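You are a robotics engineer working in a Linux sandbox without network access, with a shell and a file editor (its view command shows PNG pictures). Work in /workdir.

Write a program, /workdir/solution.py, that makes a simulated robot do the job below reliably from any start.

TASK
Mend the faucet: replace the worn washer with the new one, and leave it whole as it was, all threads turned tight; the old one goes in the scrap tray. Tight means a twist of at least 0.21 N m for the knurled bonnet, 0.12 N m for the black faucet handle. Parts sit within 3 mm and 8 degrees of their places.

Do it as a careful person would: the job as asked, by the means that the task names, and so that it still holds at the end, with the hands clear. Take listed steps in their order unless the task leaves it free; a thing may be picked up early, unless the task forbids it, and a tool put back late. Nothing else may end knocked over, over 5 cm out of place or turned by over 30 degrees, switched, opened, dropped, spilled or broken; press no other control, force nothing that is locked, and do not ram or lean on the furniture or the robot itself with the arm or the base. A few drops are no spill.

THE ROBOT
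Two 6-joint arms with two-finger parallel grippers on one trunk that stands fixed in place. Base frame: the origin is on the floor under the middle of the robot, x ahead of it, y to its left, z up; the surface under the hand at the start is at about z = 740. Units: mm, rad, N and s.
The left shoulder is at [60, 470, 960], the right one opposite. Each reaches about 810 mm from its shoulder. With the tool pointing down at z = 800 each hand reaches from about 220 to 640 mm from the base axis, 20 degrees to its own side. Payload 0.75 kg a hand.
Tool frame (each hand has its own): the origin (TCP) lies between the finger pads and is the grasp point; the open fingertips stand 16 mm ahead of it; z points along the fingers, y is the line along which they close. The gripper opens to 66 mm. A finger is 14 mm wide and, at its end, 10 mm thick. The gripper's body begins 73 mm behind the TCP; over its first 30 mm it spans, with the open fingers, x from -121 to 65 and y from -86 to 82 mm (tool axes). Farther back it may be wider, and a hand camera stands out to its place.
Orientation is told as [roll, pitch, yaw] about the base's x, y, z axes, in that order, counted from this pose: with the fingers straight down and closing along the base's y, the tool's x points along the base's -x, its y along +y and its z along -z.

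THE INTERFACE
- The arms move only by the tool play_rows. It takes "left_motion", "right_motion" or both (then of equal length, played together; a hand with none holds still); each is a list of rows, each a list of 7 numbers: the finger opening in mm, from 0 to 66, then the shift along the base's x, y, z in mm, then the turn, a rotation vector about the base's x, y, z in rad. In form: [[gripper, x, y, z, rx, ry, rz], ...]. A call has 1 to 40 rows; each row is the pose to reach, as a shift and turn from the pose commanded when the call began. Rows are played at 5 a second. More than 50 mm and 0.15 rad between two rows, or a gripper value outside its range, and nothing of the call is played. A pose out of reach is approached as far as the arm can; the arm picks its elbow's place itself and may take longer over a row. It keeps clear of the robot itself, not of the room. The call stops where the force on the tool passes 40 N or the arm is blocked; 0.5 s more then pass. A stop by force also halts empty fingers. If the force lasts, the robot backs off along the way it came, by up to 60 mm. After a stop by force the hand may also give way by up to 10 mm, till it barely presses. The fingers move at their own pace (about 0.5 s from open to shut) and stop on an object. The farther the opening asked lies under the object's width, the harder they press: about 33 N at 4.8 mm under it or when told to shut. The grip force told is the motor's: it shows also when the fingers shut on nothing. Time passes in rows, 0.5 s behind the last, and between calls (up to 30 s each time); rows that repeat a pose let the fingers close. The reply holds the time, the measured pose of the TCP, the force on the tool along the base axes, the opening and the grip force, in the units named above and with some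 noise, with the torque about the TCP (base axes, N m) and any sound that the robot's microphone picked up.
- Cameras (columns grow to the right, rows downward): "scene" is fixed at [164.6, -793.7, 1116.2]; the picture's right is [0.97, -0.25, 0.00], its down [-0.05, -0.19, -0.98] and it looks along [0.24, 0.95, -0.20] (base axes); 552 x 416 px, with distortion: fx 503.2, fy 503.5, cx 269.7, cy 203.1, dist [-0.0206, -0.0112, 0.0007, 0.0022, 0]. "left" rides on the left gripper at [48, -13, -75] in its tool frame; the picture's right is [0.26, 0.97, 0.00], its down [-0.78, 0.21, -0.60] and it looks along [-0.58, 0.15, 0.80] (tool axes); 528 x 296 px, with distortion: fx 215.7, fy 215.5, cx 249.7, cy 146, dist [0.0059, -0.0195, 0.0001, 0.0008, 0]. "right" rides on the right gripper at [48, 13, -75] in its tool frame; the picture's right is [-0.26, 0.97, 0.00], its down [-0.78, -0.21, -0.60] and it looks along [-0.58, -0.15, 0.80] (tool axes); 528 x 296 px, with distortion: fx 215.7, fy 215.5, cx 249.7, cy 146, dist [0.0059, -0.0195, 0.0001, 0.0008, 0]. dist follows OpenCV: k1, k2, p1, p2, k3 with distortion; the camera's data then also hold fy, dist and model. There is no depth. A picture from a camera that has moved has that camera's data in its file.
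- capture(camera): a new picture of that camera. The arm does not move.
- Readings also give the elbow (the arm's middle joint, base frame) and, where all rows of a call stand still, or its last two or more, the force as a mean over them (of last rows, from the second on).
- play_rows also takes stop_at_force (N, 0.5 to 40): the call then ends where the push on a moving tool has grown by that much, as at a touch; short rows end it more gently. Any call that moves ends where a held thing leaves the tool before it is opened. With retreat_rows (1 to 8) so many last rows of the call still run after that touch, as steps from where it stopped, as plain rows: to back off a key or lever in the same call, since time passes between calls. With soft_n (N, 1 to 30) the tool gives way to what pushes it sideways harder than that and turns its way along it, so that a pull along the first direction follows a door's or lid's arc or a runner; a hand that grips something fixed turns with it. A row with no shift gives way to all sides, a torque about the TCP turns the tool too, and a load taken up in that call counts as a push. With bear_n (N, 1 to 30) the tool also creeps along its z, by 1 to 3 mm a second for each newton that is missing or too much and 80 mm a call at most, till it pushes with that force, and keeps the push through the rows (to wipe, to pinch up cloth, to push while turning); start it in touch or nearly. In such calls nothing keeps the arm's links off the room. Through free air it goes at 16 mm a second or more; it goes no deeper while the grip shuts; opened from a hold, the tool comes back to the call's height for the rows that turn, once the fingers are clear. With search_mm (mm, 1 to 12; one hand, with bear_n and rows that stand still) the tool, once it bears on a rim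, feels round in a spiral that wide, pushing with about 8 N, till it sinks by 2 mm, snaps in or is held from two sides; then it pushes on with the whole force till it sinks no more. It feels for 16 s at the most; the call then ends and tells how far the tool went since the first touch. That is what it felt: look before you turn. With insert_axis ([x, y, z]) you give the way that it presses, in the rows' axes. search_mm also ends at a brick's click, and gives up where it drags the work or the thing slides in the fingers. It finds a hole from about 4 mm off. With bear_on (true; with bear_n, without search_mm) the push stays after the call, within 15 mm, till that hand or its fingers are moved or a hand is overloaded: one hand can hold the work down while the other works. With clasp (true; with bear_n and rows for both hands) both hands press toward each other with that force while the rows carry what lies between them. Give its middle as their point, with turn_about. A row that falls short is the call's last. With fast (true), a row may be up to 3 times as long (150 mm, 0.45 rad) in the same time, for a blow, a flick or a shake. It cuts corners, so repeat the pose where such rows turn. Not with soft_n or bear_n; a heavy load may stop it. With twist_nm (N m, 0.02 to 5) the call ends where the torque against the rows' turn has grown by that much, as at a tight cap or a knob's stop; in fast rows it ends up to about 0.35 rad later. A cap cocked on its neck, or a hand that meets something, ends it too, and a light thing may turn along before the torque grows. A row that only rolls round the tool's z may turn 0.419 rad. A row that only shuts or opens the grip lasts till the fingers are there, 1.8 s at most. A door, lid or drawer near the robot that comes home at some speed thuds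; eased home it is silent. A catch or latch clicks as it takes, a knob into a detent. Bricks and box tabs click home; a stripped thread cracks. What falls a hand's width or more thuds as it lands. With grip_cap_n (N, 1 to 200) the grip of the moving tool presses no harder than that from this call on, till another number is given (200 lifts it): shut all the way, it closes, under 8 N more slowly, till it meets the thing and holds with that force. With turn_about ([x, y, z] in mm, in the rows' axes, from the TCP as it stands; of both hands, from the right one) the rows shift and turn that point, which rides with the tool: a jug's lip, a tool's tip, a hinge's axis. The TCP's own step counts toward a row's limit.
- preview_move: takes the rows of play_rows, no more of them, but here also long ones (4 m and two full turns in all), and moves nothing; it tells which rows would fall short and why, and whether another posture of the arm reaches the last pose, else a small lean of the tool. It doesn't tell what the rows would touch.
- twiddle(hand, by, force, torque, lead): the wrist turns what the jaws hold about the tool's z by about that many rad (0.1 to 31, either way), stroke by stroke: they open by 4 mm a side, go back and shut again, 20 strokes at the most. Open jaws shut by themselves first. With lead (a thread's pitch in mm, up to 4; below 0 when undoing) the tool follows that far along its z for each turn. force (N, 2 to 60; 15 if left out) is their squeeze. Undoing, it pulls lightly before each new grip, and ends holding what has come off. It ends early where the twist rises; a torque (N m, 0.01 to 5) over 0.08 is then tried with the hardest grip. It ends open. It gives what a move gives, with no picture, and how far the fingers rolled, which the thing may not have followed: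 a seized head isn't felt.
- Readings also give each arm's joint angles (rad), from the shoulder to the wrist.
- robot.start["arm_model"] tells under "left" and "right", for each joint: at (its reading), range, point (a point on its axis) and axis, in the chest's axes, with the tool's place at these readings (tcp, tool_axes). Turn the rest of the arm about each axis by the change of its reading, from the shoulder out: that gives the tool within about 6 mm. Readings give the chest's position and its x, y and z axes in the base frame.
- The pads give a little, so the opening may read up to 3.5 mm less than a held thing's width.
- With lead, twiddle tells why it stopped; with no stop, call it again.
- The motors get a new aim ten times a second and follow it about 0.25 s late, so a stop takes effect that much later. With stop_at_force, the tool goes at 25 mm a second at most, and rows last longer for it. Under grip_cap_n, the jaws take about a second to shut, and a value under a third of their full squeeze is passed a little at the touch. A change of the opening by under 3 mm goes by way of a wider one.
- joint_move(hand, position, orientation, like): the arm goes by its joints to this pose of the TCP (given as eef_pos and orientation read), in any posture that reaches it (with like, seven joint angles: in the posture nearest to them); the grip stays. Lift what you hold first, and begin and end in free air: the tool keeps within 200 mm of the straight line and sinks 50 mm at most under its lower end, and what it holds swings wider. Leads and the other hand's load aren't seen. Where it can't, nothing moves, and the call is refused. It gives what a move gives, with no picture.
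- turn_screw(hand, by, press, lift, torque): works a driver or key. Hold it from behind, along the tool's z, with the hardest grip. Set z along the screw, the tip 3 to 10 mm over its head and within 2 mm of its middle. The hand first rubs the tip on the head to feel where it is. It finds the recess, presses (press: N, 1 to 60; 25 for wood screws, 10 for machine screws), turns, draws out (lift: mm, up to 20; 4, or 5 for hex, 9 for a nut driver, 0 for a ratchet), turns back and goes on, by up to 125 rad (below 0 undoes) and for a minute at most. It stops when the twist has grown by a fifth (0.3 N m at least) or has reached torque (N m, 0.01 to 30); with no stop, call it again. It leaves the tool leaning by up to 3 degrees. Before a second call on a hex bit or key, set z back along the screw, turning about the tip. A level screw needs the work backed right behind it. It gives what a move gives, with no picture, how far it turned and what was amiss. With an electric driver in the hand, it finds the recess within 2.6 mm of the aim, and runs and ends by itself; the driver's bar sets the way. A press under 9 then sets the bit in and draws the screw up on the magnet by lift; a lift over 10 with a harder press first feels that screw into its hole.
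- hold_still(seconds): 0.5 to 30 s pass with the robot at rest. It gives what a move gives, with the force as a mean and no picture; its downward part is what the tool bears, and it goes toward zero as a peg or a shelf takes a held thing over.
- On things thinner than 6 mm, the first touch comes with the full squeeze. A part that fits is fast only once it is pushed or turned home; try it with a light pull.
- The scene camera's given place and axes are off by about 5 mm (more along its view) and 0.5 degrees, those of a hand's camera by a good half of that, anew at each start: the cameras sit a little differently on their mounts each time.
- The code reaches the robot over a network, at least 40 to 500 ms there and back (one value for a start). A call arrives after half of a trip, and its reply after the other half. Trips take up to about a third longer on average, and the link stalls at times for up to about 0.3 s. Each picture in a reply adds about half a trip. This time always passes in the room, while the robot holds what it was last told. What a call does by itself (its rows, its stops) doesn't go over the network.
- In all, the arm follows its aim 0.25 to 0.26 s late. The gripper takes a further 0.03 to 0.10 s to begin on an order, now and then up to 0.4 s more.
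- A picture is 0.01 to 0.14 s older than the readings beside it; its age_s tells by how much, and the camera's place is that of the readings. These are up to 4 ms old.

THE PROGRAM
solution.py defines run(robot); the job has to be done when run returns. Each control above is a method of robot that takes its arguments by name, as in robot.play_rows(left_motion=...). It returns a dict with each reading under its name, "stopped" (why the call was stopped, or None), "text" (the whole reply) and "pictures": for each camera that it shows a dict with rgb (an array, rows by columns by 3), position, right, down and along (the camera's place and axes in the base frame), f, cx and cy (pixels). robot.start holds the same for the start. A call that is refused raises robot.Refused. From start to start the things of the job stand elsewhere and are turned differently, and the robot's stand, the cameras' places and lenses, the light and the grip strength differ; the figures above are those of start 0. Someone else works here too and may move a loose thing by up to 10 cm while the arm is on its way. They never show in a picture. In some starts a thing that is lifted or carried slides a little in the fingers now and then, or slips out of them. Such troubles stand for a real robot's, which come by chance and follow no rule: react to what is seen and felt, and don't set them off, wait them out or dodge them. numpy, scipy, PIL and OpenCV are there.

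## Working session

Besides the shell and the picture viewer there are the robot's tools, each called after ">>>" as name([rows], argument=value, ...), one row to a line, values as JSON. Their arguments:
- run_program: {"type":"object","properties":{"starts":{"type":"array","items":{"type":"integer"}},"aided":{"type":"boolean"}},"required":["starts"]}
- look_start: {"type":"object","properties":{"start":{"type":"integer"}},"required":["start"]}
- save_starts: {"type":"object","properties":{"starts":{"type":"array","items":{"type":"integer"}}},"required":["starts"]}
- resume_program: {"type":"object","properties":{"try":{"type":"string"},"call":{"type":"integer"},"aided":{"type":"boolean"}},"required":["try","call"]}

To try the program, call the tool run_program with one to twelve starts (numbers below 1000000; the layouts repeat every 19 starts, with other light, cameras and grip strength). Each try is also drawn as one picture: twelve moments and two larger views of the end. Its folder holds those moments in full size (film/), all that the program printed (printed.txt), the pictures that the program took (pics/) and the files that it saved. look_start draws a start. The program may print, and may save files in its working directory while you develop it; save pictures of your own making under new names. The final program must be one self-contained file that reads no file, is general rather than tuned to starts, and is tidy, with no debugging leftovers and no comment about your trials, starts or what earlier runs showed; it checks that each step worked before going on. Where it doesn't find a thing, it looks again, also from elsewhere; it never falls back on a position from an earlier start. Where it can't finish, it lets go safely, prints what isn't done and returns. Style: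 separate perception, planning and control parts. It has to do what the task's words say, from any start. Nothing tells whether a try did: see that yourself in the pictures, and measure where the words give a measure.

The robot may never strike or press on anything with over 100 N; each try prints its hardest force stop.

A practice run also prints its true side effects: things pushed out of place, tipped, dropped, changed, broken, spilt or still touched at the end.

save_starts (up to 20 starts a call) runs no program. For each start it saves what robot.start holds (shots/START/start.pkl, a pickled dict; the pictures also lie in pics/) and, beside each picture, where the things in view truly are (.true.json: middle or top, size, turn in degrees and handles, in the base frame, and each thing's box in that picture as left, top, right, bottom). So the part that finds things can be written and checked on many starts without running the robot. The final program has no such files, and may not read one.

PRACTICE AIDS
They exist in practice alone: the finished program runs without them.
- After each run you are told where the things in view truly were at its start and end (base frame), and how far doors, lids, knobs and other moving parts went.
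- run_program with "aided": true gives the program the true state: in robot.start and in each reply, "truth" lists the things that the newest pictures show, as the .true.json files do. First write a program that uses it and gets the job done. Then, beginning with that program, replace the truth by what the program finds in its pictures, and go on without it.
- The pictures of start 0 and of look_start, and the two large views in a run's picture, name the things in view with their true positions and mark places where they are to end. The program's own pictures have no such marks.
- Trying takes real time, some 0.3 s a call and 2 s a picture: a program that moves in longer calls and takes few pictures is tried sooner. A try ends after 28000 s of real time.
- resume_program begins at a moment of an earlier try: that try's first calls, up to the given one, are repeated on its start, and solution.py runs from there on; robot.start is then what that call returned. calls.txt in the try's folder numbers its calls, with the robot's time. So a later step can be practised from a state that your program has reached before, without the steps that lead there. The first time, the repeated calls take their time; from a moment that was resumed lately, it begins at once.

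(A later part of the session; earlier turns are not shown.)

```bash
cd /workdir && cat src/50_control.py src/60_planning.py
```

```text
# =====================================================================================
# Control
# =====================================================================================

WIDE_OPEN = 66.0
ROW_MM, ROW_RAD, MOST_ROWS = 48.0, 0.14, 40  # the limits of play_rows
MISS_WEIGHTS = np.array([1, 1, 0.4, 50, 50, 10])  # what counts in a pose: the place across, and the tilt


class DeadBands:
    """Where each joint sticks: it rests within band of its command plus centre. Both are learnt as it moves."""

    SCATTER = 0.002  # how far a joint that slips ends from where it was expected

    def __init__(self):
        self.centre = np.array([0.0, 0.013, 0.007, 0.0, 0.0, 0.0])
        self.band = np.array([0.003, 0.013, 0.008, 0.003, 0.004, 0.002])
        self.doubt = np.array([np.diag([0.002 + 0.2 * band, 0.0005 + 0.15 * band]) ** 2 for band in self.band])

    def command(self, angles, ways=0):
        """The command that drags the joints to angles in these directions; with none, it leaves them at ease there."""
        return angles - self.centre + ways * self.band

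    def learn(self, goal, reached, ways, travel):
        for k in np.flatnonzero(ways):
            doubt = self.doubt[k] + np.diag([0.0005 + 0.004 * travel, 0.0003]) ** 2
            miss, weights = np.clip(reached[k] - goal[k], -0.012, 0.012), np.array([1.0, -ways[k]])
            gain = doubt @ weights / (weights @ doubt @ weights + self.SCATTER ** 2)
            self.centre[k] += gain[0] * miss
            self.band[k] = np.clip(self.band[k] + gain[1] * miss, 0.001, 0.04)
            self.doubt[k] = doubt - np.outer(gain, weights @ doubt)


class Hand:
    """One arm with its gripper and camera. Poses given to it and by it are true ones, not readings."""

    def __init__(self, robot, side):
        self.robot, self.side = robot, side
        start = robot.start
        chest = Pose(start["chest position"], np.array(start["chest axes"]).T)
        self.arm = Arm(start["arm_model"][side], chest, picture_pose(start["pictures"][side]))
        self.bands = DeadBands()
        self.read(start)
        self.grip = WIDE_OPEN
        self.part = self.load = None  # the part that it carries, and that part's body
        self.anchor()

    def read(self, reply):
        roll, pitch, yaw = reply[f"{self.side}_orientation"]
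        self.read_pose = Pose(reply[f"{self.side}_eef_pos"], turn(yaw * Z) @ turn(pitch * Y) @ turn(roll * X) @ TOOL_DOWN)
        told = np.array(reply[f"{self.side}_joint angles"])[Arm.JOINTS]
        solved = self.arm.solve(self.read_pose, told)
        self.angles = told if solved is None else solved
        self.opening = reply[f"{self.side}_gripper_width"]
        self.squeeze = reply[f"{self.side}_finger_force"]
        self.reply = reply

    @property
    def pose(self):
        return self.arm.true_pose(self.angles)

    @property
    def has_lost_load(self):
        return self.load is not None and self.opening < 10

    def anchor(self):
        """Command the pose that the tool has, so that it is known what later rows count from."""
        self.aim = self.arm.chain(self.bands.command(self.angles))[0]
        axes = self.aim.R @ TOOL_DOWN
        orientation = [np.arctan2(axes[2, 1], axes[2, 2]), -np.arcsin(axes[2, 0]), np.arctan2(axes[1, 0], axes[0, 0])]
        self.read(self.robot.joint_move(hand=self.side, position=self.aim.p.tolist(),
                                        orientation=[float(angle) for angle in orientation],
                                        like=np.insert(self.angles, 2, 0).tolist()))

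    def look(self, bodies):
        picture = self.robot.capture(camera=self.side)["pictures"][self.side]
        return Shot(picture, bodies + [self.load] * bool(self.load), self.arm, self.angles, self.opening)

    def send(self, steps, **options):
        """Play rows of steps from the present aim; False if that was stopped."""
        rows = [[self.grip, *np.asarray(step, float).tolist()] for step in steps]
        self.read(self.robot.play_rows(**{f"{self.side}_motion": rows}, **options))
        self.aim = self.aim.nudged(np.asarray(steps[-1], float))
        return not self.reply["stopped"] and "out of reach" not in self.reply["text"]

    def play(self, commands):
        """Send the joints through these commands, a row for each or more."""
        aims, last = [], self.aim
        for command in commands:
            step = last.step_to(self.arm.chain(command)[0])
            count = int(max(length(step[:3]) / ROW_MM, length(step[3:]) / ROW_RAD)) + 1
            aims += [last.nudged(step * (k + 1) / count) for k in range(count)]
            last = aims[-1]
        while aims:
            steps = [self.aim.step_to(aim) for aim in aims[:MOST_ROWS]]
            count = next((k for k, step in enumerate(steps) if length(step[3:]) > 2.5), MOST_ROWS)
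            stopped, aims = not self.send(steps[:count]), aims[count:]
            if stopped:
                self.anchor()
            if self.has_lost_load:
                raise Trouble(f"the {self.part.name} has slipped out of the fingers")
            if stopped:
                raise Trouble(f"the {self.side} hand has been stopped on its way")

    def follow(self, path, free=True, ease=True):
        """Drag the joints along a path of angles, then leave them at ease. Only free moves teach the bands."""
        before, reached, ways, commands = self.angles, self.angles, np.zeros(6), []
        for angles in path:
            moving = np.abs(angles - reached) > 0.00025
            ways, reached = np.where(moving, np.sign(angles - reached), ways), np.where(moving, angles, reached)
            commands.append(self.bands.command(angles, ways))
        self.play(commands + [commands[-1]] * 2 + [self.bands.command(path[-1])] * ease)
        if free:
            self.bands.learn(path[-1], self.angles, ways, np.abs(path[-1] - before)[1:3].max())

    def angles_for(self, pose):
        angles = self.arm.angles_for(pose, self.angles)
        if angles is None:
            raise Trouble(f"the {self.side} hand does not reach {pose.p.round()}")
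        return angles

    def glide(self, pose, pace=12.0, **options):
        """Go to a pose on a straight line, by pace mm a row."""
        start, step = self.pose, self.pose.step_to(pose)
        count = int(max(length(step[:3]), 200 * length(step[3:])) / pace) + 1
        self.follow([self.angles_for(start.nudged(step * (k + 1) / count)) for k in range(count)], **options)

    def miss(self, pose):
        return length(MISS_WEIGHTS * self.pose.step_to(pose))

    def correct(self, pose):
        """Step toward a nearby pose with those joints only whose move gains more than its scatter loses."""
        tool, rates = self.arm.chain(self.angles + self.arm.errors[:6])
        miss, rates = MISS_WEIGHTS * tool.step_to(pose), MISS_WEIGHTS[:, None] * rates
        options = []
        for choice in range(1, 64):
            chosen = rates * (choice >> np.arange(6) & 1)
            change = np.linalg.pinv(chosen) @ miss
            options.append((length(miss - rates @ change) ** 2 + length(0.7 * DeadBands.SCATTER * chosen) ** 2, change))
        self.follow([self.angles + min(options, key=lambda option: option[0])[1]])

    def settle(self, pose, tolerance=0.8, tries=10):
        """Go to a nearby pose in free air, and correct until the tool is within tolerance of it."""
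        for attempt in range(tries):
            if self.miss(pose) < tolerance * (1 + attempt / tries):
                break
            if self.miss(pose) < 6:
                self.correct(pose)
            else:
                self.glide(pose)

    def sink(self, goal, step=4.0):
        """Go down over a pose step by step, till it is reached or the way is barred; how far above it that is."""
        while True:
            above = self.pose.p[2] - goal.p[2]
            self.glide(goal.shifted(max(above - step, 0) * Z), free=False)
            left = self.pose.p[2] - goal.p[2]
            if left < 1.0 or above - left < 0.3 * step:
                return left

    def set_grip(self, opening):
        self.grip = float(np.clip(opening, 0, WIDE_OPEN))
        self.send([np.zeros(6)] * 2)

    def let_go(self, opening):
        self.part = self.load = None
        self.set_grip(opening)

    def roll(self, by, pace=0.4, **options):
        """Turn the tool about its own axis, anticlockwise as seen from behind it; False if that was stopped."""
        count = int(abs(by) / pace) + 1
        return self.send([np.r_[0, 0, 0, -by * (k + 1) / count * self.aim.R[:, 2]] for k in range(count)], **options)

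    @property
    def yaw(self):
        return Pose(R=self.pose.R @ TOOL_DOWN).yaw

    @property
    def wound(self):
        """How far the last joint is turned from its middle, anticlockwise as seen from behind the tool."""
        return -self.angles[5] * np.sign(self.arm.axes[5] @ self.arm.tool.R[:, 2])

    @property
    def twist(self):
        return float(np.array(self.reply[f"{self.side}_torque"]) @ self.read_pose.R[:, 2])


# =====================================================================================
# Planning
# =====================================================================================

PICK_SLACK, STEM_SLACK = 24.0, 14.0  # how much wider than a part the fingers open on the table, and on the faucet


def gripper_boxes(opening):
    """Boxes round the gripper in the tool's frame, as pairs of a low and a high corner."""
    half = opening / 2
    finger = np.array([[(-7, half, -20), (8, half + 10, 16)], [(-13, half, -50), (30, half + 20, -20)],
                       [(-15, half, -73), (38, half + 50, -50)]])
    body = [[(-121, -86, -103), (65, 86, -73)], [(-125, -90, -160), (90, 90, -103)], [(-60, -60, -260), (60, 60, -160)]]
    return np.concatenate([finger, np.sort(finger * [1, -1, 1], axis=1), body])


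class Room:
    """What stands in the hands' way: the table, the faucet, the loose things, the leaflet, and the robot's beam."""

    def __init__(self, faucet):
        self.faucet, self.things = faucet, {}

    def bodies(self, without=()):
        return [self.faucet] + [body for kind, body in self.things.items() if kind not in without]

    def on_stem(self, height):
        """The place on the stem's axis at this height over the table."""
        return self.faucet.pose.out(height * Z)

    def hides(self, eye, place, without=()):
        return any(solid.hides(body.pose.into(eye), body.pose.into([place]))[0]
                   for body in self.bodies(without) for solid in body.solids)

    def gauge(self, opening, load=None, without=(), low=False):
        """A function that tells how near the gripper and its load come to anything; if low, they may touch the table."""
        points = np.concatenate([body.surface for body in self.bodies(without)])
        boxes = gripper_boxes(opening)
        if load:
            boxes = np.concatenate([boxes, [[load.surface.min(0), load.surface.max(0)]]])
        corners = np.array([(x, y, z) for pair in boxes for x in pair[:, 0] for y in pair[:, 1] for z in pair[:, 2]])
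        above_fingers = corners[:, 2] < -60
        middles, halves = boxes.mean(1)[:, None], np.diff(boxes, axis=1) / 2

        def clearance(pose):
            beyond = np.maximum(np.abs(pose.into(points) - middles) - halves, 0)
            places = pose.out(corners)
            ahead, aside, up = self.faucet.pose.into(places).T
            trunk = np.maximum(places[:, 0] - TRUNK_FRONT, places[:, 2] - TRUNK_TOP)
            leaflet = np.maximum(LEAFLET_NEAREST + 0.33 * up - 0.12 * np.abs(aside) - ahead, up - LEAFLET_HEIGHT)
            table = up[above_fingers] - 15 if low else up
            return min(np.sqrt((beyond ** 2).sum(-1).min()), leaflet.min(), trunk.min(), table.min())

        return clearance


def swing(start, goal, pace=0.05):
    """The joint angles, row by row, of a move that turns all joints evenly."""
    count = int(np.abs((goal - start) * [1, 1, 1, 0.6, 0.6, 0.45]).max() / pace) + 1
    return [start + (goal - start) * (k + 1) / count for k in range(count)]


def route(arm, start, goal, clearance, margin):
    """A path of joint angles from start to goal that keeps margin from everything, as far as its ends do."""
    ends = [arm.true_pose(start), arm.true_pose(goal)]
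    gaps = [min(margin, clearance(end)) - 1.5 for end in ends]

    def clear(a, b):
        return all(clearance(pose) >= min(gap + 0.2 * length(pose.p - end.p) for gap, end in zip(gaps, ends)) or
                   clearance(pose) >= margin for pose in map(arm.true_pose, swing(a, b, 0.015)))

    def stopovers(end, seed):
        inward = unit((arm.shoulder - end.p) * [1, 1, 0])
        shifts = [up * Z + back * way for up in (0, 40, 90, 160, 240) for back in (0, 60, 130)
                  for way in (inward, unit(end.R[:, 0] * [1, 1, 0]))]
        found = (arm.angles_for(end.shifted(shift), seed) for shift in np.unique(np.round(shifts), axis=0))
        return [angles for angles in found if angles is not None and clear(seed, angles)]

    if clear(start, goal):
        return swing(start, goal)
    firsts, seconds = stopovers(ends[0], start), stopovers(ends[1], goal)
    ways = [(start, first, second, goal) for first in firsts for second in seconds]
    for way in sorted(ways, key=lambda way: np.abs(np.diff(way, axis=0)[:, :3]).sum()):
        if clear(way[1], way[2]):
            return swing(way[0], way[1]) + swing(way[1], way[2]) + swing(way[2], way[3])
    if margin > 8:
        return route(arm, start, goal, clearance, 0.7 * margin)
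    raise Trouble("there is no free way for the hand")


def viewpoint(arm, target, distance, yaw, lean=0.0, roll=0.0, raised=0.15):
    """The tool's pose at which its camera has target at this distance, raised so far above the picture's middle."""
    axes = tool_pose((0, 0, 0), yaw, lean).R @ turn(roll * X)
    sight = arm.mount.out(distance * unit(np.array([0, -raised, 1])))
    return Pose(target - axes @ sight, axes)


def views(arm, room, kind, target, distance, clearance, leans=(0, -0.2, 0.2, 0.4, 0.6, 0.8)):
    """Poses, the best first and each from another side, from which a hand's camera sees a thing at target."""
    sides = []
    for factor, lean, side in product((1, 1.3, 1.7), leans, (0, 0.6, -0.6, 1.2, -1.2)):
        pose = viewpoint(arm, target, factor * distance, arm.bearing(target) + side, lean, raised=0.3)
        if side not in sides and arm.angles_for(pose) is not None and clearance(pose) > 25:
            if not room.hides((pose @ arm.mount).p, target + 25 * Z, without=[kind]):
                sides.append(side)
                yield pose


YAWS = np.array([0, 1, -1, 2, -2, 3, -3, 4, -4, 5, -5, 6, -6]) * 0.4  # turns of the tool from the arm's bearing


def grasp_pose(part, pose, yaw, lean):
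    """Where the tool grips a part that stands at pose, with the fingertips no lower than its foot."""
    tool = tool_pose(pose.p, yaw, lean)
    tool = tool.shifted((part.foot - part.grip) * tool.R[:, 2])
    lowest = tool.p[2] - FINGERTIP * np.cos(lean) - 6 * abs(np.sin(lean))
    return tool.shifted(max(0, pose.p[2] - part.foot - lowest) * Z)


def hover_pose(part, grasp):
    """The pose behind a grasp from which the part is in plain sight, with the fingers clear over it."""
    return grasp.shifted(-max(40, part.height - part.grip + FINGERTIP + 20) * grasp.R[:, 2])


def holding_pose(load, place, yaw):
    """The tool's pose at which its load stands upright with its origin at place."""
    axes = tool_pose(place, yaw).R
    axis = axes @ load.pose.R[:, 2]
    axes = turn(unit(np.cross(axis, Z)) * np.arccos(np.clip(axis[2], -1, 1))) @ axes
    return Pose(place - axes @ load.pose.p, axes)


def cheapest(arm, options, clearance, least=6.0):
    """Of (cost, poses, choice) options that the arm can take, the (cost, choice) that is best; nearness costs too."""
    best = (np.inf, None)
    for cost, poses, choice in sorted(options, key=lambda option: option[0]):
        if cost >= best[0]:
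            break
        if max(map(arm.stretch, poses)) < -4 and (gap := min(map(clearance, poses))) > least:
            cost += 0.02 * max(0, 22 - gap)
            if cost < best[0] and all(arm.angles_for(pose) is not None for pose in poses):
                best = (cost, choice)
    return best


def plan_grasp(arm, room, part):
    """The cost of the best grasp of a part on the table, and its yaw and lean."""
    pose, options = room.things[part].pose, []
    for side, lean in product(YAWS, (0, 0.1, -0.1, 0.2, -0.2, 0.3, -0.3, 0.4, 0.5, 0.6)):
        grasp = grasp_pose(part, pose, arm.bearing(pose.p) + side, lean)
        options.append((abs(lean) + 0.05 * abs(side), (grasp, hover_pose(part, grasp)), (arm.bearing(pose.p) + side, lean)))
    return cheapest(arm, options, room.gauge(part.width + PICK_SLACK, without=[part], low=True))


def plan_setting(arm, room, part, load, place):
    """The yaw with which the tool best sets its load down at a place."""
    options = []
    for side in YAWS:
        pose = holding_pose(load, place + part.foot * Z, arm.bearing(place) + side)
        options.append((0.05 * abs(side), (pose.shifted(-12 * Z), pose.shifted(50 * Z)), arm.bearing(place) + side))
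    return cheapest(arm, options, room.gauge(part.width + PICK_SLACK, without=[part], low=True))[1]


def gate_pose(arm, room, pose, load):
    """The pose over this one at which fingers and load clear the stem's top, and amply so if the arm reaches."""
    lowest = pose.out(load.surface)[:, 2].min() if load else pose.p[2] - FINGERTIP
    gates = [pose.shifted((room.on_stem(STEM_TOP + gap)[2] - lowest) * Z) for gap in ((18, 14, 10, 7) if load else (5,))]
    return next((gate for gate in gates if arm.stretch(gate) < -10), gates[-1])


def beside(arm, gate):
    """The pose from which a gate is entered, and to which it is left: a little higher, and nearer to the shoulder."""
    return gate.shifted(55 * unit((arm.shoulder - gate.p) * [1, 1, 0]) + 14 * Z)


def plan_insertion(arm, room, part, load):
    """The yaw with which the tool best slips its load over the stem."""
    options = []
    for side in YAWS:
        yaw = arm.bearing(room.faucet.pose.p) + side
        gate = gate_pose(arm, room, holding_pose(load, room.on_stem(part.seat + part.foot), yaw), load)
        options.append((0.05 * abs(side) + 0.01 * max(0, arm.stretch(gate) + 25), (gate, beside(arm, gate)), yaw))
    return cheapest(arm, options, room.gauge(part.width + STEM_SLACK))[1]


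def plan_drop(arm, room, load):
    """The tool's pose at which its load is low in the tray, as near to the tray's middle as can be."""
    tray, options = room.things[TRAY].pose, []
    for x, y, side, lean in product((0, 12, -12, 24, -24), (0, 12, -12), YAWS, (0, 0.2, -0.2, 0.4, -0.4, 0.6, 0.8)):
        place = tray.out((x, y, 14 + 8 * abs(lean)))
        pose = tool_pose(place, arm.bearing(place) + side, lean)
        pose = pose.shifted(-pose.R @ load.pose.p)
        options.append((0.015 * np.hypot(x, y) + 0.5 * abs(lean) + 0.05 * abs(side), (pose, pose.shifted(50 * Z)), pose))
    return cheapest(arm, options, room.gauge(WORN_WASHER.width + STEM_SLACK, low=True))[1]


def parking_places(arms, room, part):
    """Places on the table that these arms reach well, the roomiest first, and each well apart from those before it."""
    faucet = room.faucet.pose
    places = faucet.out([(x, y, 0) for x in range(-175, 1, 15) for y in range(-210, 211, 15)])
    gaps = np.full(len(places), 100.0)
    for kind, body in [(None, room.faucet), *room.things.items()]:
        if kind is not part:
            gap = np.linalg.norm(places[:, None, :2] - body.surface[::3, :2], axis=2).min(1)
            gaps = np.minimum(gaps, gap + (15 if kind in (TRAY, BONNET) else 0))
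    farthest = np.max([np.linalg.norm((places - arm.shoulder)[:, :2], axis=1) for arm in arms], axis=0)
    between_hands = np.abs(places[:, 1]) < 70  # kept free for handing over, if there is a choice
    costs = 0.1 * np.linalg.norm(places - faucet.p, axis=1) + 15 * between_hands + np.maximum(farthest - 550, 0) - gaps
    fit = (gaps > 50) & (farthest < 590) & (places[:, 0] > TRUNK_FRONT + 100)
    load, offered = Body(part.solids, Pose((part.grip - part.foot) * Z, TOOL_DOWN), held=True), []
    for place in places[fit][np.argsort(costs[fit])]:
        if all(length(place - other) > 40 for other in offered):
            if all(plan_setting(arm, room, part, load, place) is not None for arm in arms):
                offered.append(place)
                yield place
```

```bash
cd /workdir && cat src/70_skills.py src/80_job.py
```

```text
# =====================================================================================
# Skills
# =====================================================================================

# Views for calibrating a hand: the side from which it looks, its lean and roll, and the least distance.
CALIBRATION_VIEWS = [(0, -0.2, 0, 330), (0, 0, 0, 220), (-0.9, 0.6, 0.2, 170), (-1.6, 0, 0, 200), (-2.3, -0.2, 0, 200),
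                     (0, 0.8, -0.3, 170), (0, 0, 0.4, 200), (0.9, 0.3, 0, 180), (1.6, 0, 0, 200), (0, 0.1, 0, 160)]
# Places in the faucet's frame over which the table is searched.
SURVEY_PLACES = [(-60, -130, 0), (-60, 130, 0), (-140, 0, 0), (40, 170, 0), (40, -170, 0), (-170, 180, 0), (-170, -180, 0),
                 (-50, 280, 0), (-50, -260, 0)]
LEAST_TURN = 4 * np.pi  # a thread that is tight sooner than this has jammed
WOUND = 2.75  # a stroke turns the last joint from this far on one side to as far on the other


class Bench:
    """The two hands at the faucet, and what they can do there."""

    def __init__(self, robot):
        self.robot = robot
        self.hands = [Hand(robot, side) for side in ("left", "right")]
        self.room = self.main = self.active = None
        self.calibrated = []
        self.mounted = []  # the parts that are on the stem
        self.used_places = []
        self.turned = 0.0  # how far the part that was put on last has been screwed down

    # ---- Getting about ----

    def travel(self, hand, pose, margin=20.0, without=()):
        goal = hand.arm.angles_for(pose)
        if goal is None:
            raise Trouble(f"the {hand.side} hand does not reach {pose.p.round()}")
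        hand.follow(route(hand.arm, hand.angles, goal, self.room.gauge(hand.opening, hand.load, without), margin))

    def park(self, hand):
        self.travel(hand, tool_pose(hand.arm.shoulder * [1, 0.8, 1] + (190, 0, 120)), 30)

    def use(self, hand):
        """Make this the hand that works, with the other one out of its way."""
        if hand is not self.active:
            self.park(next(other for other in self.hands if other is not hand))
            self.active = hand
        if hand not in self.calibrated:
            self.calibrate(hand)

    def shots(self, hand, kind, target, distance, count, **options):
        """Shots of a place, each from another side."""
        clearance = self.room.gauge(hand.opening, hand.load)
        for pose in islice(views(hand.arm, self.room, kind, target, distance, clearance, **options), count):
            self.use(hand)
            self.travel(hand, pose, 25)
            yield hand.look(self.room.bodies(without=[kind]))

    def back_off(self):
        """Get the active hand clear after a trouble, and see where a part that it has lost has gone."""
        hand = self.active
        if hand is None:
            return
        lost = hand.part if hand.has_lost_load else None
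        if lost or not hand.load:
            hand.let_go(max(hand.grip, (lost.width if lost else hand.opening) + STEM_SLACK))
        ahead, aside, up = self.room.faucet.pose.into(hand.pose.p)
        if lost:
            self.room.things[lost] = Body(lost.solids, upright(self.room.faucet.pose.out((ahead, aside, lost.foot))))
        if hand is self.main and np.hypot(ahead, aside) < 35:
            self.leave_stem()
            if lost and self.is_on_stem(lost):
                self.note_mounted(lost)
        elif up < 70:
            hand.glide(hand.pose.shifted((70 - up) * Z), free=False)

    def finish(self):
        """Let go of anything that is held, and take the hand away from the work."""
        if self.active:
            self.lay_aside()
            self.park(self.active)

    # ---- Getting to know the place ----

    def find_faucet(self):
        shots = (Shot(self.robot.capture(camera="scene")["pictures"]["scene"], []) for _ in range(2))
        for shot in chain(shots, (hand.look([]) for hand in self.hands)):
            if faucet := spot_faucet(shot):
                self.room = Room(faucet)
                self.main = min(self.hands, key=lambda hand: length(hand.arm.shoulder - faucet.pose.p))
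                self.use(self.main)
                self.room.faucet = Body(STAND, faucet.pose)
                for part in (WORN_WASHER, BONNET, HANDLE):
                    self.note_mounted(part)
                return
        raise Trouble("the faucet is not to be seen")

    def calibrate(self, hand):
        """Learn the errors of a hand's readings from views of the faucet; the first hand also learns its place."""
        arm, room = hand.arm, self.room
        faucet = Body(STAND, room.faucet.pose, (3, 3, 3, 0, 0, 0)) if self.calibrated else room.faucet
        arm.errors, faucet.errors, fit = np.zeros(12), np.zeros(6), Fit([arm, faucet])
        hand.set_grip(WIDE_OPEN)
        for side, lean, roll, least in CALIBRATION_VIEWS:
            margin, target = 30 if len(fit.shots) < 4 else 18, faucet.pose.out((20, 0, 100))
            clearance = room.gauge(WIDE_OPEN)
            poses = (viewpoint(arm, target, distance, arm.bearing(target) + side, lean + more, roll)
                     for more in (0, 0.3, 0.6) for distance in range(least, 380, 15))
            pose = next((pose for pose in poses if clearance(pose) > margin and arm.angles_for(pose) is not None), None)
            if pose:
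                self.travel(hand, pose, margin)
                shot = hand.look([faucet, *room.things.values()])
                if not fit.shots:
                    hand.set_grip(18)
                    narrow = hand.look([])
                    hand.set_grip(WIDE_OPEN)
                    place_camera(shot, narrow)
                    fit.add(narrow, narrow.fingers)
                fit.add(shot, shot.fingers)
                fit.add(shot, faucet, BRIGHTNESS)
        fit.refine(fit.shots, (3, 2, 2))
        if len(fit.shots) < 4 or fit.support(faucet) < 0.5:
            raise Trouble(f"the {hand.side} hand's pictures do not fit the faucet")
        self.calibrated.append(hand)

    def note_mounted(self, part):
        self.mounted.append(part)
        self.turned = 0.0
        self.room.things[part] = Body(part.solids, self.room.faucet.pose @ part.seated)

    def note(self, shot, kind, middle, radius):
        """Seek a thing in a shot, and keep its place if it is there."""
        if body := spot(shot, kind, self.room.faucet.pose, middle, radius):
            self.room.things[kind] = body
        return body

    def look_closely(self, hand, kind):
        place = self.room.things[kind].pose.p
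        return any(self.note(shot, kind, place, 130) for shot in self.shots(hand, kind, place, 260 if kind is TRAY else 190, 2))

    def find(self, kind):
        """Find a thing on the table: where it was last seen, or else anywhere round the faucet."""
        faucet, last = self.room.faucet.pose, self.room.things.get(kind)
        hands = [self.active] + [hand for hand in self.hands if hand is not self.active and not self.active.load]
        if last and self.look_closely(self.active, kind):
            return
        places = list(faucet.out(SURVEY_PLACES))
        if last:
            places.sort(key=lambda place: length(place - last.pose.p))
        for hand, place in product(hands, places):
            for shot in self.shots(hand, kind, place, 340, 1):
                if self.note(shot, kind, place, 200) and self.look_closely(hand, kind):
                    return
        self.room.things.pop(kind, None)
        raise Trouble(f"the {kind.name} is not to be found")

    def free_place(self, part, hands):
        """A bare place on the table for a part, in reach of these hands; one that has not been tried yet comes first."""
        places = list(islice(parking_places([hand.arm for hand in hands], self.room, part), 6))
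        for place in sorted(places, key=lambda place: sum(length(place - used) < 20 for used in self.used_places)):
            shots = self.shots(self.active, None, place, 240, 1)
            if any(is_bare(shot, self.room.faucet.pose, place, 35, 0.3 if self.active.load else 0.7) for shot in shots):
                self.used_places.append(place)
                return place
        raise Trouble(f"there is no free place for the {part.name}")

    # ---- Handling parts on the table ----

    def take(self, hand, part):
        """Count a part that the fingers have shut on as their load."""
        pose = hand.pose.inverse() @ self.room.things.pop(part).pose
        pose = Pose(pose.p * [1, 0, 1], turn(np.arctan2(pose.R[0, 2], pose.R[2, 2]) * Y))
        hand.part, hand.load = part, Body(part.solids, pose, held=True)

    def check_load(self, hand):
        """See how its load sits in a hand now; gives the shot."""
        shot = hand.look(self.room.bodies())
        shot.bodies.remove(hand.load)
        hand.load = spot_held(shot, hand.part, hand.load.pose) or hand.load
        shot.bodies.append(hand.load)
        return shot

    def pick(self, hand, part):
        """Pick a part up from the table."""
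        self.use(hand)
        hand.set_grip(part.width + PICK_SLACK)
        for _ in range(4):
            pose, choice = self.room.things[part].pose, plan_grasp(hand.arm, self.room, part)[1]
            if choice is None:
                raise Trouble(f"the {part.name} is out of the {hand.side} hand's reach")
            self.travel(hand, hover_pose(part, grasp_pose(part, pose, *choice)))
            body = self.note(hand.look(self.room.bodies(without=[part])), part, pose.p, 45)
            if not body:
                raise Trouble(f"the {part.name} is no longer where it was")
            if length(body.pose.p - pose.p) < 8:
                break
        grasp = grasp_pose(part, body.pose, *choice)
        hand.settle(grasp.shifted(-8 * grasp.R[:, 2]), 1.2)
        hand.sink(grasp)
        hand.set_grip(0)
        if abs(hand.opening - part.width) > 4:
            raise Trouble(f"the fingers have missed the {part.name}")
        self.take(hand, part)
        hand.glide(hand.pose.shifted(40 * Z), 8)
        self.check_load(hand)

    def set_down(self, hand, place):
        """Stand the part in a hand on the table."""
        part, yaw = hand.part, plan_setting(hand.arm, self.room, hand.part, hand.load, place)
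        if yaw is None:
            raise Trouble(f"the {part.name} cannot be set down there")
        self.travel(hand, holding_pose(hand.load, place + (part.foot + 40) * Z, yaw))
        if not is_bare(self.check_load(hand), self.room.faucet.pose, place, 30, 0):
            raise Trouble(f"the place for the {part.name} is no longer free")
        pose = holding_pose(hand.load, place + part.foot * Z, yaw)
        hand.settle(pose.shifted(10 * Z), 1.5)
        if hand.sink(pose.shifted(-10 * Z)) > 16:
            raise Trouble(f"the {part.name} does not get down to the table")
        self.room.things[part] = Body(part.solids, upright(np.r_[(hand.pose @ hand.load.pose).p[:2], place[2] + part.foot]))
        hand.let_go(part.width + PICK_SLACK)
        hand.glide(hover_pose(part, hand.pose))

    def lay_aside(self):
        """Stand what the active hand holds, if anything, on the table."""
        if self.active.load:
            self.set_down(self.active, self.free_place(self.active.part, [self.active]))

    def fetch(self, part):
        """Get a part from the table into the main hand; the other hand brings it nearer if need be."""
        for _ in range(3):
            if not self.active.load:
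                self.find(part)
                costs = {hand: plan_grasp(hand.arm, self.room, part)[0] + 0.3 * (hand is not self.main) for hand in self.hands}
                self.pick(min(costs, key=costs.get), part)
            if self.active is self.main:
                return
            self.set_down(self.active, self.free_place(part, self.hands))
            self.use(self.main)
        raise Trouble(f"the {part.name} does not get into the {self.main.side} hand")

    def drop_in_tray(self):
        """Lay the worn washer, which the active hand holds, in the tray."""
        hand = self.active
        for _ in range(4):
            tray, pose = self.room.things[TRAY].pose, plan_drop(hand.arm, self.room, hand.load)
            if pose is None:
                raise Trouble("the tray is out of reach")
            self.travel(hand, pose.shifted(50 * Z))
            if not self.note(hand.look(self.room.bodies(without=[TRAY])), TRAY, tray.p, 40):
                self.find(TRAY)
            elif length((self.room.things[TRAY].pose.p - tray.p)[:2]) < 10:
                hand.glide(pose.shifted(12 * Z))
                hand.sink(pose)
                hand.let_go(WORN_WASHER.width + STEM_SLACK)
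                return hand.glide(pose.shifted(50 * Z))
        raise Trouble("the tray does not stay where it is seen")

    def is_scrapped(self):
        """Whether the worn washer is seen in the tray."""
        place = self.room.things[TRAY].pose.p
        return any(self.note(shot, TRAY, place, 130) and holds_scrap(shot, self.room.things[TRAY].pose)
                   for shot in self.shots(self.active, TRAY, place, 230, 2))

    # ---- Handling parts on the faucet; all by the main hand ----

    def enter(self, pose):
        """Bring the hand in over the stem from the side, above a pose."""
        hand = self.main
        gate = gate_pose(hand.arm, self.room, pose, hand.load)
        hand.settle(beside(hand.arm, gate), 2)
        hand.glide(gate)

    def leave_stem(self):
        """Draw the hand up and away from the stem; an empty one first unwinds its last joint."""
        hand = self.main
        if not hand.load:
            hand.roll(-hand.wound)
        gate = gate_pose(hand.arm, self.room, hand.pose, hand.load)
        for _ in range(4):
            if hand.pose.p[2] < gate.p[2] - 2:
                hand.glide(gate.shifted(Z), 6, free=gate.p[2] - hand.pose.p[2] < 8)
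        hand.glide(beside(hand.arm, hand.pose))

    def grip_on_stem(self, part, foot, wound):
        """Wind the open hand's last joint, centre it on the stem, and shut it; whether the part is in it."""
        hand = self.main
        if abs(wound - hand.wound) > 0.2:
            hand.roll(wound - hand.wound)
        hand.settle(tool_pose(self.room.on_stem(foot + part.grip), hand.yaw))
        hand.set_grip(0)
        return abs(hand.opening - part.width) < 3

    def reach_to_stem(self, part):
        """Bring the open fingers to a part on the stem."""
        hand, place = self.main, self.room.on_stem(max(part.seat + part.grip, STEM_TOP + 20))
        self.use(hand)
        hand.set_grip(part.width + STEM_SLACK + 6)
        pose = tool_pose(place, hand.arm.bearing(place))
        self.travel(hand, beside(hand.arm, pose))
        self.enter(pose)

    def is_on_stem(self, part):
        """Feel for a part on the stem."""
        self.reach_to_stem(part)
        felt = self.grip_on_stem(part, part.seat + 1, 0)
        self.main.set_grip(part.width + STEM_SLACK)
        self.leave_stem()
        return felt

    def comes_free(self):
        """Try what the fingers hold with a light pull."""
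        hand, before = self.main, self.main.pose
        hand.glide(before.shifted(8 * Z), 4, free=False)
        if hand.pose.p[2] - before.p[2] > 3.5:
            return True
        hand.follow([hand.angles], free=False)
        return False

    def take_off(self, part):
        """Unscrew a part if it has a thread, and lift it off the stem."""
        hand = self.main
        self.reach_to_stem(part)
        for stroke in range(9):
            foot = part.seat + min(part.thread, 0.3 * stroke * part.thread) + (0 if part.thread else (0, 1.5, -1.5)[stroke % 3])
            if self.grip_on_stem(part, foot, -WOUND if part.thread else 0):
                if part.thread:
                    hand.roll(2 * WOUND, 0.3)
                if self.comes_free():
                    self.room.things[part] = Body(part.solids, upright(hand.pose.p + (part.foot - part.grip) * Z))
                    self.mounted.remove(part)
                    self.take(hand, part)
                    return self.leave_stem()
            hand.set_grip(part.width + STEM_SLACK)
        raise Trouble(f"the {part.name} does not come off")

    def put_on(self):
        """Slip the part in the main hand over the stem, down to its seat or its thread, and let go of it."""
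        hand, part = self.main, self.main.part
        rest, height, yaw = part.seat + part.thread, STEM_TOP, plan_insertion(hand.arm, self.room, part, hand.load)
        if yaw is None:
            raise Trouble(f"the {part.name} does not reach the stem as it is held")

        def at(foot, offset=(0, 0, 0)):
            return holding_pose(hand.load, self.room.on_stem(foot + part.foot) + offset, yaw)

        self.travel(hand, beside(hand.arm, gate_pose(hand.arm, self.room, at(height), hand.load)))
        self.check_load(hand)
        self.enter(at(height))
        for offset in chain([(0, 0, 0)] * 2, 1.5 * circle(1.5, 1.2), 3 * circle(3, 1.7)):
            hand.glide(at(height + 4, offset), free=False)
            self.check_load(hand)
            hand.settle(at(height + 4, offset), 0.6)
            height = rest - 3 + hand.sink(at(rest - 3, offset))
            if height < rest + 4:
                hand.let_go(part.width + STEM_SLACK)
                return self.note_mounted(part)
        raise Trouble(f"the {part.name} does not go onto the stem")

    def turn_in(self, part, by, pace, twist):
        """One stroke clockwise, bearing down lightly; whether the twist has ended it."""
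        hand, tight = self.main, False
        if self.grip_on_stem(part, part.seat + part.thread / 2, WOUND):
            hand.glide(hand.pose.shifted(-3 * Z), free=False, ease=False)
            wound = hand.wound
            tight = not hand.roll(-by, pace, twist_nm=twist) and "torque" in str(hand.reply["stopped"])
            self.turned += wound - hand.wound
        hand.set_grip(part.width + STEM_SLACK)
        hand.anchor()
        return tight

    def tighten(self, part):
        """Screw a part down till it seats, then slowly on to its torque; False if it does not get there, or jams early."""
        shares = chain((1.0, 0.85), repeat(0.75))  # a grip that slips is asked for less, but well over what counts as tight
        for _ in range(9):
            if self.turn_in(part, 2 * WOUND, 0.14, 0.08) and self.turn_in(part, 1.15, 0.03, next(shares) * part.twist):
                return self.turned > LEAST_TURN
        return False

    def is_seated(self, part):
        target = self.room.faucet.pose.out((-20, 0, part.seat))
        for shot in self.shots(self.main, part, target, 160, 3, leans=(0.7, 0.5, 0.3)):
            height = height_over_seat(shot, part, self.room.faucet.pose)
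            if height is not None and abs(height) < 2.5:
                return True
        return False



# =====================================================================================
# The job
# =====================================================================================
# Each step goes on from what is already done, so that it can be tried again after a trouble.

ATTEMPTS = 6


def remove(bench, part):
    """Take a part off the faucet, and stand it on the table."""
    if part in bench.mounted:
        place = bench.free_place(part, [bench.main])
        bench.take_off(part)
        bench.set_down(bench.main, place)
    bench.lay_aside()


def scrap(bench, washer):
    """Get the worn washer into the tray, from the stem or from wherever it has fallen."""
    if washer in bench.mounted:
        bench.find(TRAY)
        bench.take_off(washer)
    elif not bench.active.load:
        if bench.is_scrapped():
            return
        bench.fetch(washer)
    bench.drop_in_tray()
    if not bench.is_scrapped():
        raise Trouble(f"the {washer.name} is not seen in the tray")


def install(bench, part):
    """Put a part on the faucet and, if it has a thread, turn it tight; take it off again if it does not sit right."""
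    if part in bench.mounted:
        bench.reach_to_stem(part)
    else:
        bench.lay_aside()
        bench.fetch(part)
        bench.put_on()
    tight = not part.thread or bench.tighten(part)
    bench.leave_stem()
    if not (tight and bench.is_seated(part)):
        if bench.is_on_stem(part):
            bench.take_off(part)
        else:
            bench.mounted.remove(part)
        raise Trouble(f"the {part.name} does not sit right")


STEPS = [
    ("finding the faucet", Bench.find_faucet),
    ("finding the scrap tray", Bench.find, TRAY),
    ("finding the new washer", Bench.find, NEW_WASHER),
    ("taking the handle off", remove, HANDLE),
    ("taking the bonnet off", remove, BONNET),
    ("putting the worn washer in the tray", scrap, WORN_WASHER),
    ("putting the new washer in", install, NEW_WASHER),
    ("screwing the bonnet on tight", install, BONNET),
    ("screwing the handle on tight", install, HANDLE),
]


def persist(bench, step, *things):
    """Try a step till it has worked; whether it has."""
    for _ in range(ATTEMPTS):
        try:
            step(bench, *things)
            return True
        except (Trouble, bench.robot.Refused) as trouble:
            print(f"Trouble: {trouble}.")
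            with suppress(Trouble, bench.robot.Refused):
                bench.back_off()
    return False


def run(robot):
    bench, steps = Bench(robot), list(STEPS)
    while steps and persist(bench, *steps[0][1:]):
        steps.pop(0)
    persist(bench, Bench.finish)
    print("Not done: " + "; ".join(step[0] for step in steps) + "." if steps else "The faucet is mended.")
```

```bash
cd /workdir && cat dev.py x6.py f.sh off.py ev.py pv.py
```

```text
import pickle, time, os, sys, traceback
np.set_printoptions(linewidth=200,suppress=True,precision=2)
class Log:
    def __init__(s,robot,base=0):
        s.r=robot; s.log=[]; s.start=robot.start; s.Refused=robot.Refused; s.n=base; s.truth={}; s.add('start',{},robot.start)
    def add(s,name,kw,rep):
        d={k:v for k,v in rep.items() if k!='pictures'}
        d['pictures']={c:dict(p) for c,p in rep.get('pictures',{}).items()}
        tr=rep.get('truth') or []
        for t in (tr['things'] if isinstance(tr,dict) else tr): s.truth[t['name']]=t
        d['n']=s.n
        s.log.append((name,kw,d))
    def __getattr__(s,name):
        def f(**kw):
            s.n+=1
            rep=getattr(s.r,name)(**kw); s.add(name,kw,rep)
            if name not in('play_rows','capture','joint_move') or rep.get('stopped'): print('--',s.n,name,{k:v for k,v in kw.items() if 'motion' not in k},'stopped=',rep.get('stopped'),'|',said(rep))
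            elif said(rep) and name=='play_rows': print('--',s.n,said(rep))
            return rep
        return f
    def save(s): pickle.dump(s.log,open('log.pkl','wb'))
def said(rep):
    return ' / '.join(l for l in rep.get('text','').split('\n') if l.strip() and not l.startswith(('left_','right_','chest','time_s','left joints','right joints')))[:600]
class Pk(pickle.Pickler):
    def persistent_id(s,o):
        if isinstance(o,Log): return 'robot'
        if isinstance(o,Kind): return 'cls:'+next(k for k,v in globals().items() if v is o)
        if isinstance(o,type) and globals().get(o.__name__) is o and o.__module__==Pose.__module__: return 'cls:'+o.__name__
class Un(pickle.Unpickler):
    robot=None
    def persistent_load(s,p): return s.robot if p=='robot' else globals()[p[4:]]
def dumps(o,name):
    import copyreg
    class P(Pk):
        def reducer_override(s,o):
            if not isinstance(o,(type,Log)) and type(o).__module__==Pose.__module__ and hasattr(o,'__dict__') and type(o).__name__ in globals():
                return copyreg._reconstructor,(type(o),object,None),o.__dict__
            return NotImplemented
    P(open(name,'wb')).dump(o)
def loads(name,robot=None):
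    u=Un(open(name,'rb')); u.robot=robot; return u.load()
def state(h,label=''):
    P=h.pose; r=h.reply; s=h.side
    print(label,'#',h.robot.n,'p',P.p,'tilt',np.degrees(P.R[:2,2]),'yaw %.0f'%np.degrees(Pose(R=P.R@TOOL_DOWN).yaw),'w',h.opening,h.squeeze,'F',r[s+'_wrist_force'],r[s+'_torque'],'c',h.bands.centre*1e3,'b',h.bands.band*1e3)
import builtins
def print(*a,**k):
    with open('dev.txt','a') as f: builtins.print(*a,file=f)
def oops(): print(traceback.format_exc()); builtins.print(traceback.format_exc().splitlines()[-1])
def ck(b,name):
    n=b.robot.n; print('CK',name,n)
    dumps(b,'ck_%s.pkl'%name.replace(' ','_'))
DEPTH=[0]
def brief(v):
    if isinstance(v,Kind): return v.name
    if isinstance(v,Hand): return v.side
    if isinstance(v,Body): return ('held' if v.held else 'body')+brief(v.pose)
    if isinstance(v,Pose): return '<%s t%s>'%(v.p.round(1),np.degrees(v.R[:2,2]).round(1))
    if isinstance(v,(float,np.floating)): return '%.2f'%v
    if isinstance(v,(tuple,list)): return '('+','.join(map(brief,v))+')'
    if isinstance(v,(Shot,Arm,Room,Bench)): return ''
    return str(v)
ROBOT=[None]
def traced(f,extra=None,enter=True):
    def g(*a,**k):
        if isinstance(a[0],Bench): ROBOT[0]=a[0].robot
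        n=lambda:getattr(ROBOT[0],'n',0)
        head='%s(%s)'%(f.__name__,' '.join(filter(None,map(brief,a))))
        if enter: print(' '*DEPTH[0]+'#%d'%n(),head)
        DEPTH[0]+=1
        try: v=f(*a,**k)
        except Trouble as e: print(' '*DEPTH[0]+'#%d !!'%n(),f.__name__,e); raise
        finally: DEPTH[0]-=1
        x=extra(v,*a) if extra else ''
        if not enter or v is not None or x: print(' '*DEPTH[0]+'#%d'%n(),head if not enter else ' '+f.__name__,'->',brief(v),x)
        return v
    return g
def hs(h): return 'at%s w%.1f f%.0f F%s'%(brief(h.pose),h.opening,h.squeeze,h.reply[h.side+'_wrist_force'])
LAST={}
_search=search
def search(*a):
    v=_search(*a); LAST['s']=v[0][0] if v else 0; return v
_support=Fit.support
def _sup(s,b):
    LAST['u']=_support(s,b); return LAST['u']
Fit.support=_sup
for n in 'find_faucet find free_place pick set_down fetch drop_in_tray take_off put_on tighten is_seated leave_stem is_scrapped'.split(): setattr(Bench,n,traced(getattr(Bench,n)))
Bench.calibrate=traced(Bench.calibrate,lambda v,b,h:'%s %s %s sup %.2f'%(b.room.faucet.pose.p,np.degrees(h.arm.errors[:6]),h.arm.errors[6:9],LAST['u']))
Bench.grip_on_stem=traced(Bench.grip_on_stem,lambda v,b,*a:hs(b.main),False)
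Bench.comes_free=traced(Bench.comes_free,lambda v,b,*a:hs(b.main),False)
Hand.sink=traced(Hand.sink,lambda v,h,*a:hs(h),False)
_roll=Hand.roll
def roll(h,by,pace=.4,**o):
    w=h.wound; z=h.pose.p[2]; v=_roll(h,by,pace,**o)
    if h.grip==0: print(' '*DEPTH[0]+'#%d roll %.2f went %.2f dz %.1f twist %.2f'%(h.robot.n,by,h.wound-w,h.pose.p[2]-z,h.twist),h.reply['stopped'] or '')
    else: LAST['free']=h.twist
    return v
Hand.roll=roll
spot=traced(spot,lambda v,*a:'score %.2f'%LAST['s'],False)
spot_held=traced(spot_held,lambda v,*a:'sup %.2f'%LAST['u'],False)
height_over_seat=traced(height_over_seat,lambda v,*a:'sup %.2f'%LAST['u'],False)
is_bare=traced(is_bare,None,False); plan_grasp=traced(plan_grasp,None,False); plan_drop=traced(plan_drop,None,False); plan_insertion=traced(plan_insertion,None,False)
_run=run; _persist=persist; BENCH=[None]
def persist(b,step,*things):
    BENCH[0]=b; v=_persist(b,step,*things); ck(b,step.__name__+''.join('_'+t.name for t in things)); return v
for n in 'back_off is_on_stem lay_aside'.split(): setattr(Bench,n,traced(getattr(Bench,n)))
def run(robot):
    r=Log(robot)
    try: _run(r)
    except Exception: oops()
    r.save(); ck(BENCH[0],'end')
    builtins.print(' | '.join(l.strip() for l in open('dev.txt') if l.startswith(('Trouble','Not done','The faucet')))[:500])
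#!/bin/sh
# f.sh RUN from to [width]: compact log
./lg.sh $1 $2 $3 400 | grep -v "stops so far\|plan_grasp.*inf" | sed -E 's/<\[[-0-9. ]+\] t\[-?0\. -?0\.\]> \[/[/; s/ t\[-?0\. -?0\. ?\]//g; s/: the torque grew.*//; s/\| stopped in.*//' | cut -c1-${4:-150}
import pickle, json, numpy as np, cv2, time, os
from PIL import Image
import lib
from lib import *
np.set_printoptions(linewidth=200,suppress=True,precision=2)
def rd_pose(d,h):
    r,p,y=d[h+'_orientation']; return Pose(d[h+'_eef_pos'],turn(y*Z)@turn(p*Y)@turn(r*X)@TOOL_DOWN)
def mk_arm(s,h): return Arm(s['arm_model'][h],Pose(s['chest position'],np.array(s['chest axes']).T),picture_pose(s['pictures'][h]))
def load(run): return pickle.load(open(f'runs/{run}/log.pkl','rb'))
def shots_of(log,h,arm,bodies=()):
    out=[];last=None
    for i,(n,kw,d) in enumerate(log):
        if 'left_eef_pos' in d: last=d
        if h in d['pictures']:
            q=arm.solve(rd_pose(last,h),np.array(last[h+'_joint angles'])[Arm.JOINTS])
            s=Shot(d['pictures'][h],bodies,arm,q,last[h+'_gripper_width']); s.i=i; s.truth={t['name']:t for t in d.get('truth') or []}; s.opening=last[h+'_gripper_width']; s.pic=d['pictures'][h]; out.append(s)
    return out
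def draw(shot,bodies=None,sc=2,crop=None,label=None,gamma=.7):
    im=cv2.resize((255*shot.rgb**gamma).astype(np.uint8),None,fx=sc,fy=sc,interpolation=cv2.INTER_CUBIC)
    for b in (shot.bodies if bodies is None else bodies):
        if not any(s.look is not None for s in b.solids): continue
        P,n,l=shot.outline(b); u=shot.pixels(shot.relation(b).out(P))
        for p in u[shot.inside(u)]: cv2.circle(im,tuple(int(x) for x in ((p+.5)*sc-.5).round()),1,(0,255,0),-1)
    if crop: im=np.ascontiguousarray(im[crop[1]*sc:crop[3]*sc,crop[0]*sc:crop[2]*sc])
    cv2.putText(im,str(label if label is not None else getattr(shot,'i','')),(3,14),0,.5,(255,255,0))
    return im
def sheet(ims,cols=3,out='v/m.png'):
    h=max(i.shape[0] for i in ims); w=max(i.shape[1] for i in ims); W=np.zeros((h*((len(ims)+cols-1)//cols),w*cols,3),np.uint8)
    for k,i in enumerate(ims): W[h*(k//cols):h*(k//cols)+i.shape[0],w*(k%cols):w*(k%cols)+i.shape[1]]=i
    Image.fromarray(W).save(out)
from off import *
from dev_load import loads
NAMES={'handle':'black faucet handle','bonnet':'knurled bonnet','new washer':'new washer','worn washer':'worn washer','scrap tray':'scrap tray'}
def run_shots(run):
    """all hand shots of a run with calibrated arms, truth at the time"""
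    log=load(run); b=loads(f'runs/{run}/ck_end.pkl'); out=[]; tr={}; last=None; first={}
    for n,kw,d in log:
        if 'left_eef_pos' in d: last=d
        now={t['name']:t for t in d.get('truth') or []}
        tr={**tr,**now}
        for k,t in now.items(): first.setdefault(k,t)
        for h in b.hands:
            if h.side in d['pictures'] and n=='capture' and h in b.calibrated:
                q=h.arm.solve(rd_pose(last,h.side),np.array(last[h.side+'_joint angles'])[Arm.JOINTS])
                s=Shot(d['pictures'][h.side],[],h.arm,q,last[h.side+'_gripper_width']); s.i=d['n']; s.truth=tr; s.now=now; s.squeeze=last[h.side+'_finger_force']; s.run=run; out.append(s)
    F=b.room.faucet.pose; off=F.p-np.r_[first['knurled bonnet']['centre'][:2],740]
    return b,out,off
import sys; from off import *
# pv.py RUN cols scale x0,y0,x1,y1 n n n ...
log=load(sys.argv[1]); cols=int(sys.argv[2]); sc=float(sys.argv[3]); c=eval(sys.argv[4]); ims=[]
for n in map(int,sys.argv[5:]):
    for name,kw,d in log:
        if d['n']==n and d['pictures']:
            p=list(d['pictures'].values())[0]; im=(255*(p['rgb']/255.)**.75).astype(np.uint8)[c[1]:c[3],c[0]:c[2]]
            im=cv2.resize(im,None,fx=sc,fy=sc,interpolation=cv2.INTER_CUBIC); cv2.putText(im,str(n),(3,14),0,.5,(255,255,0)); ims.append(im)
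sheet(ims,cols)
```

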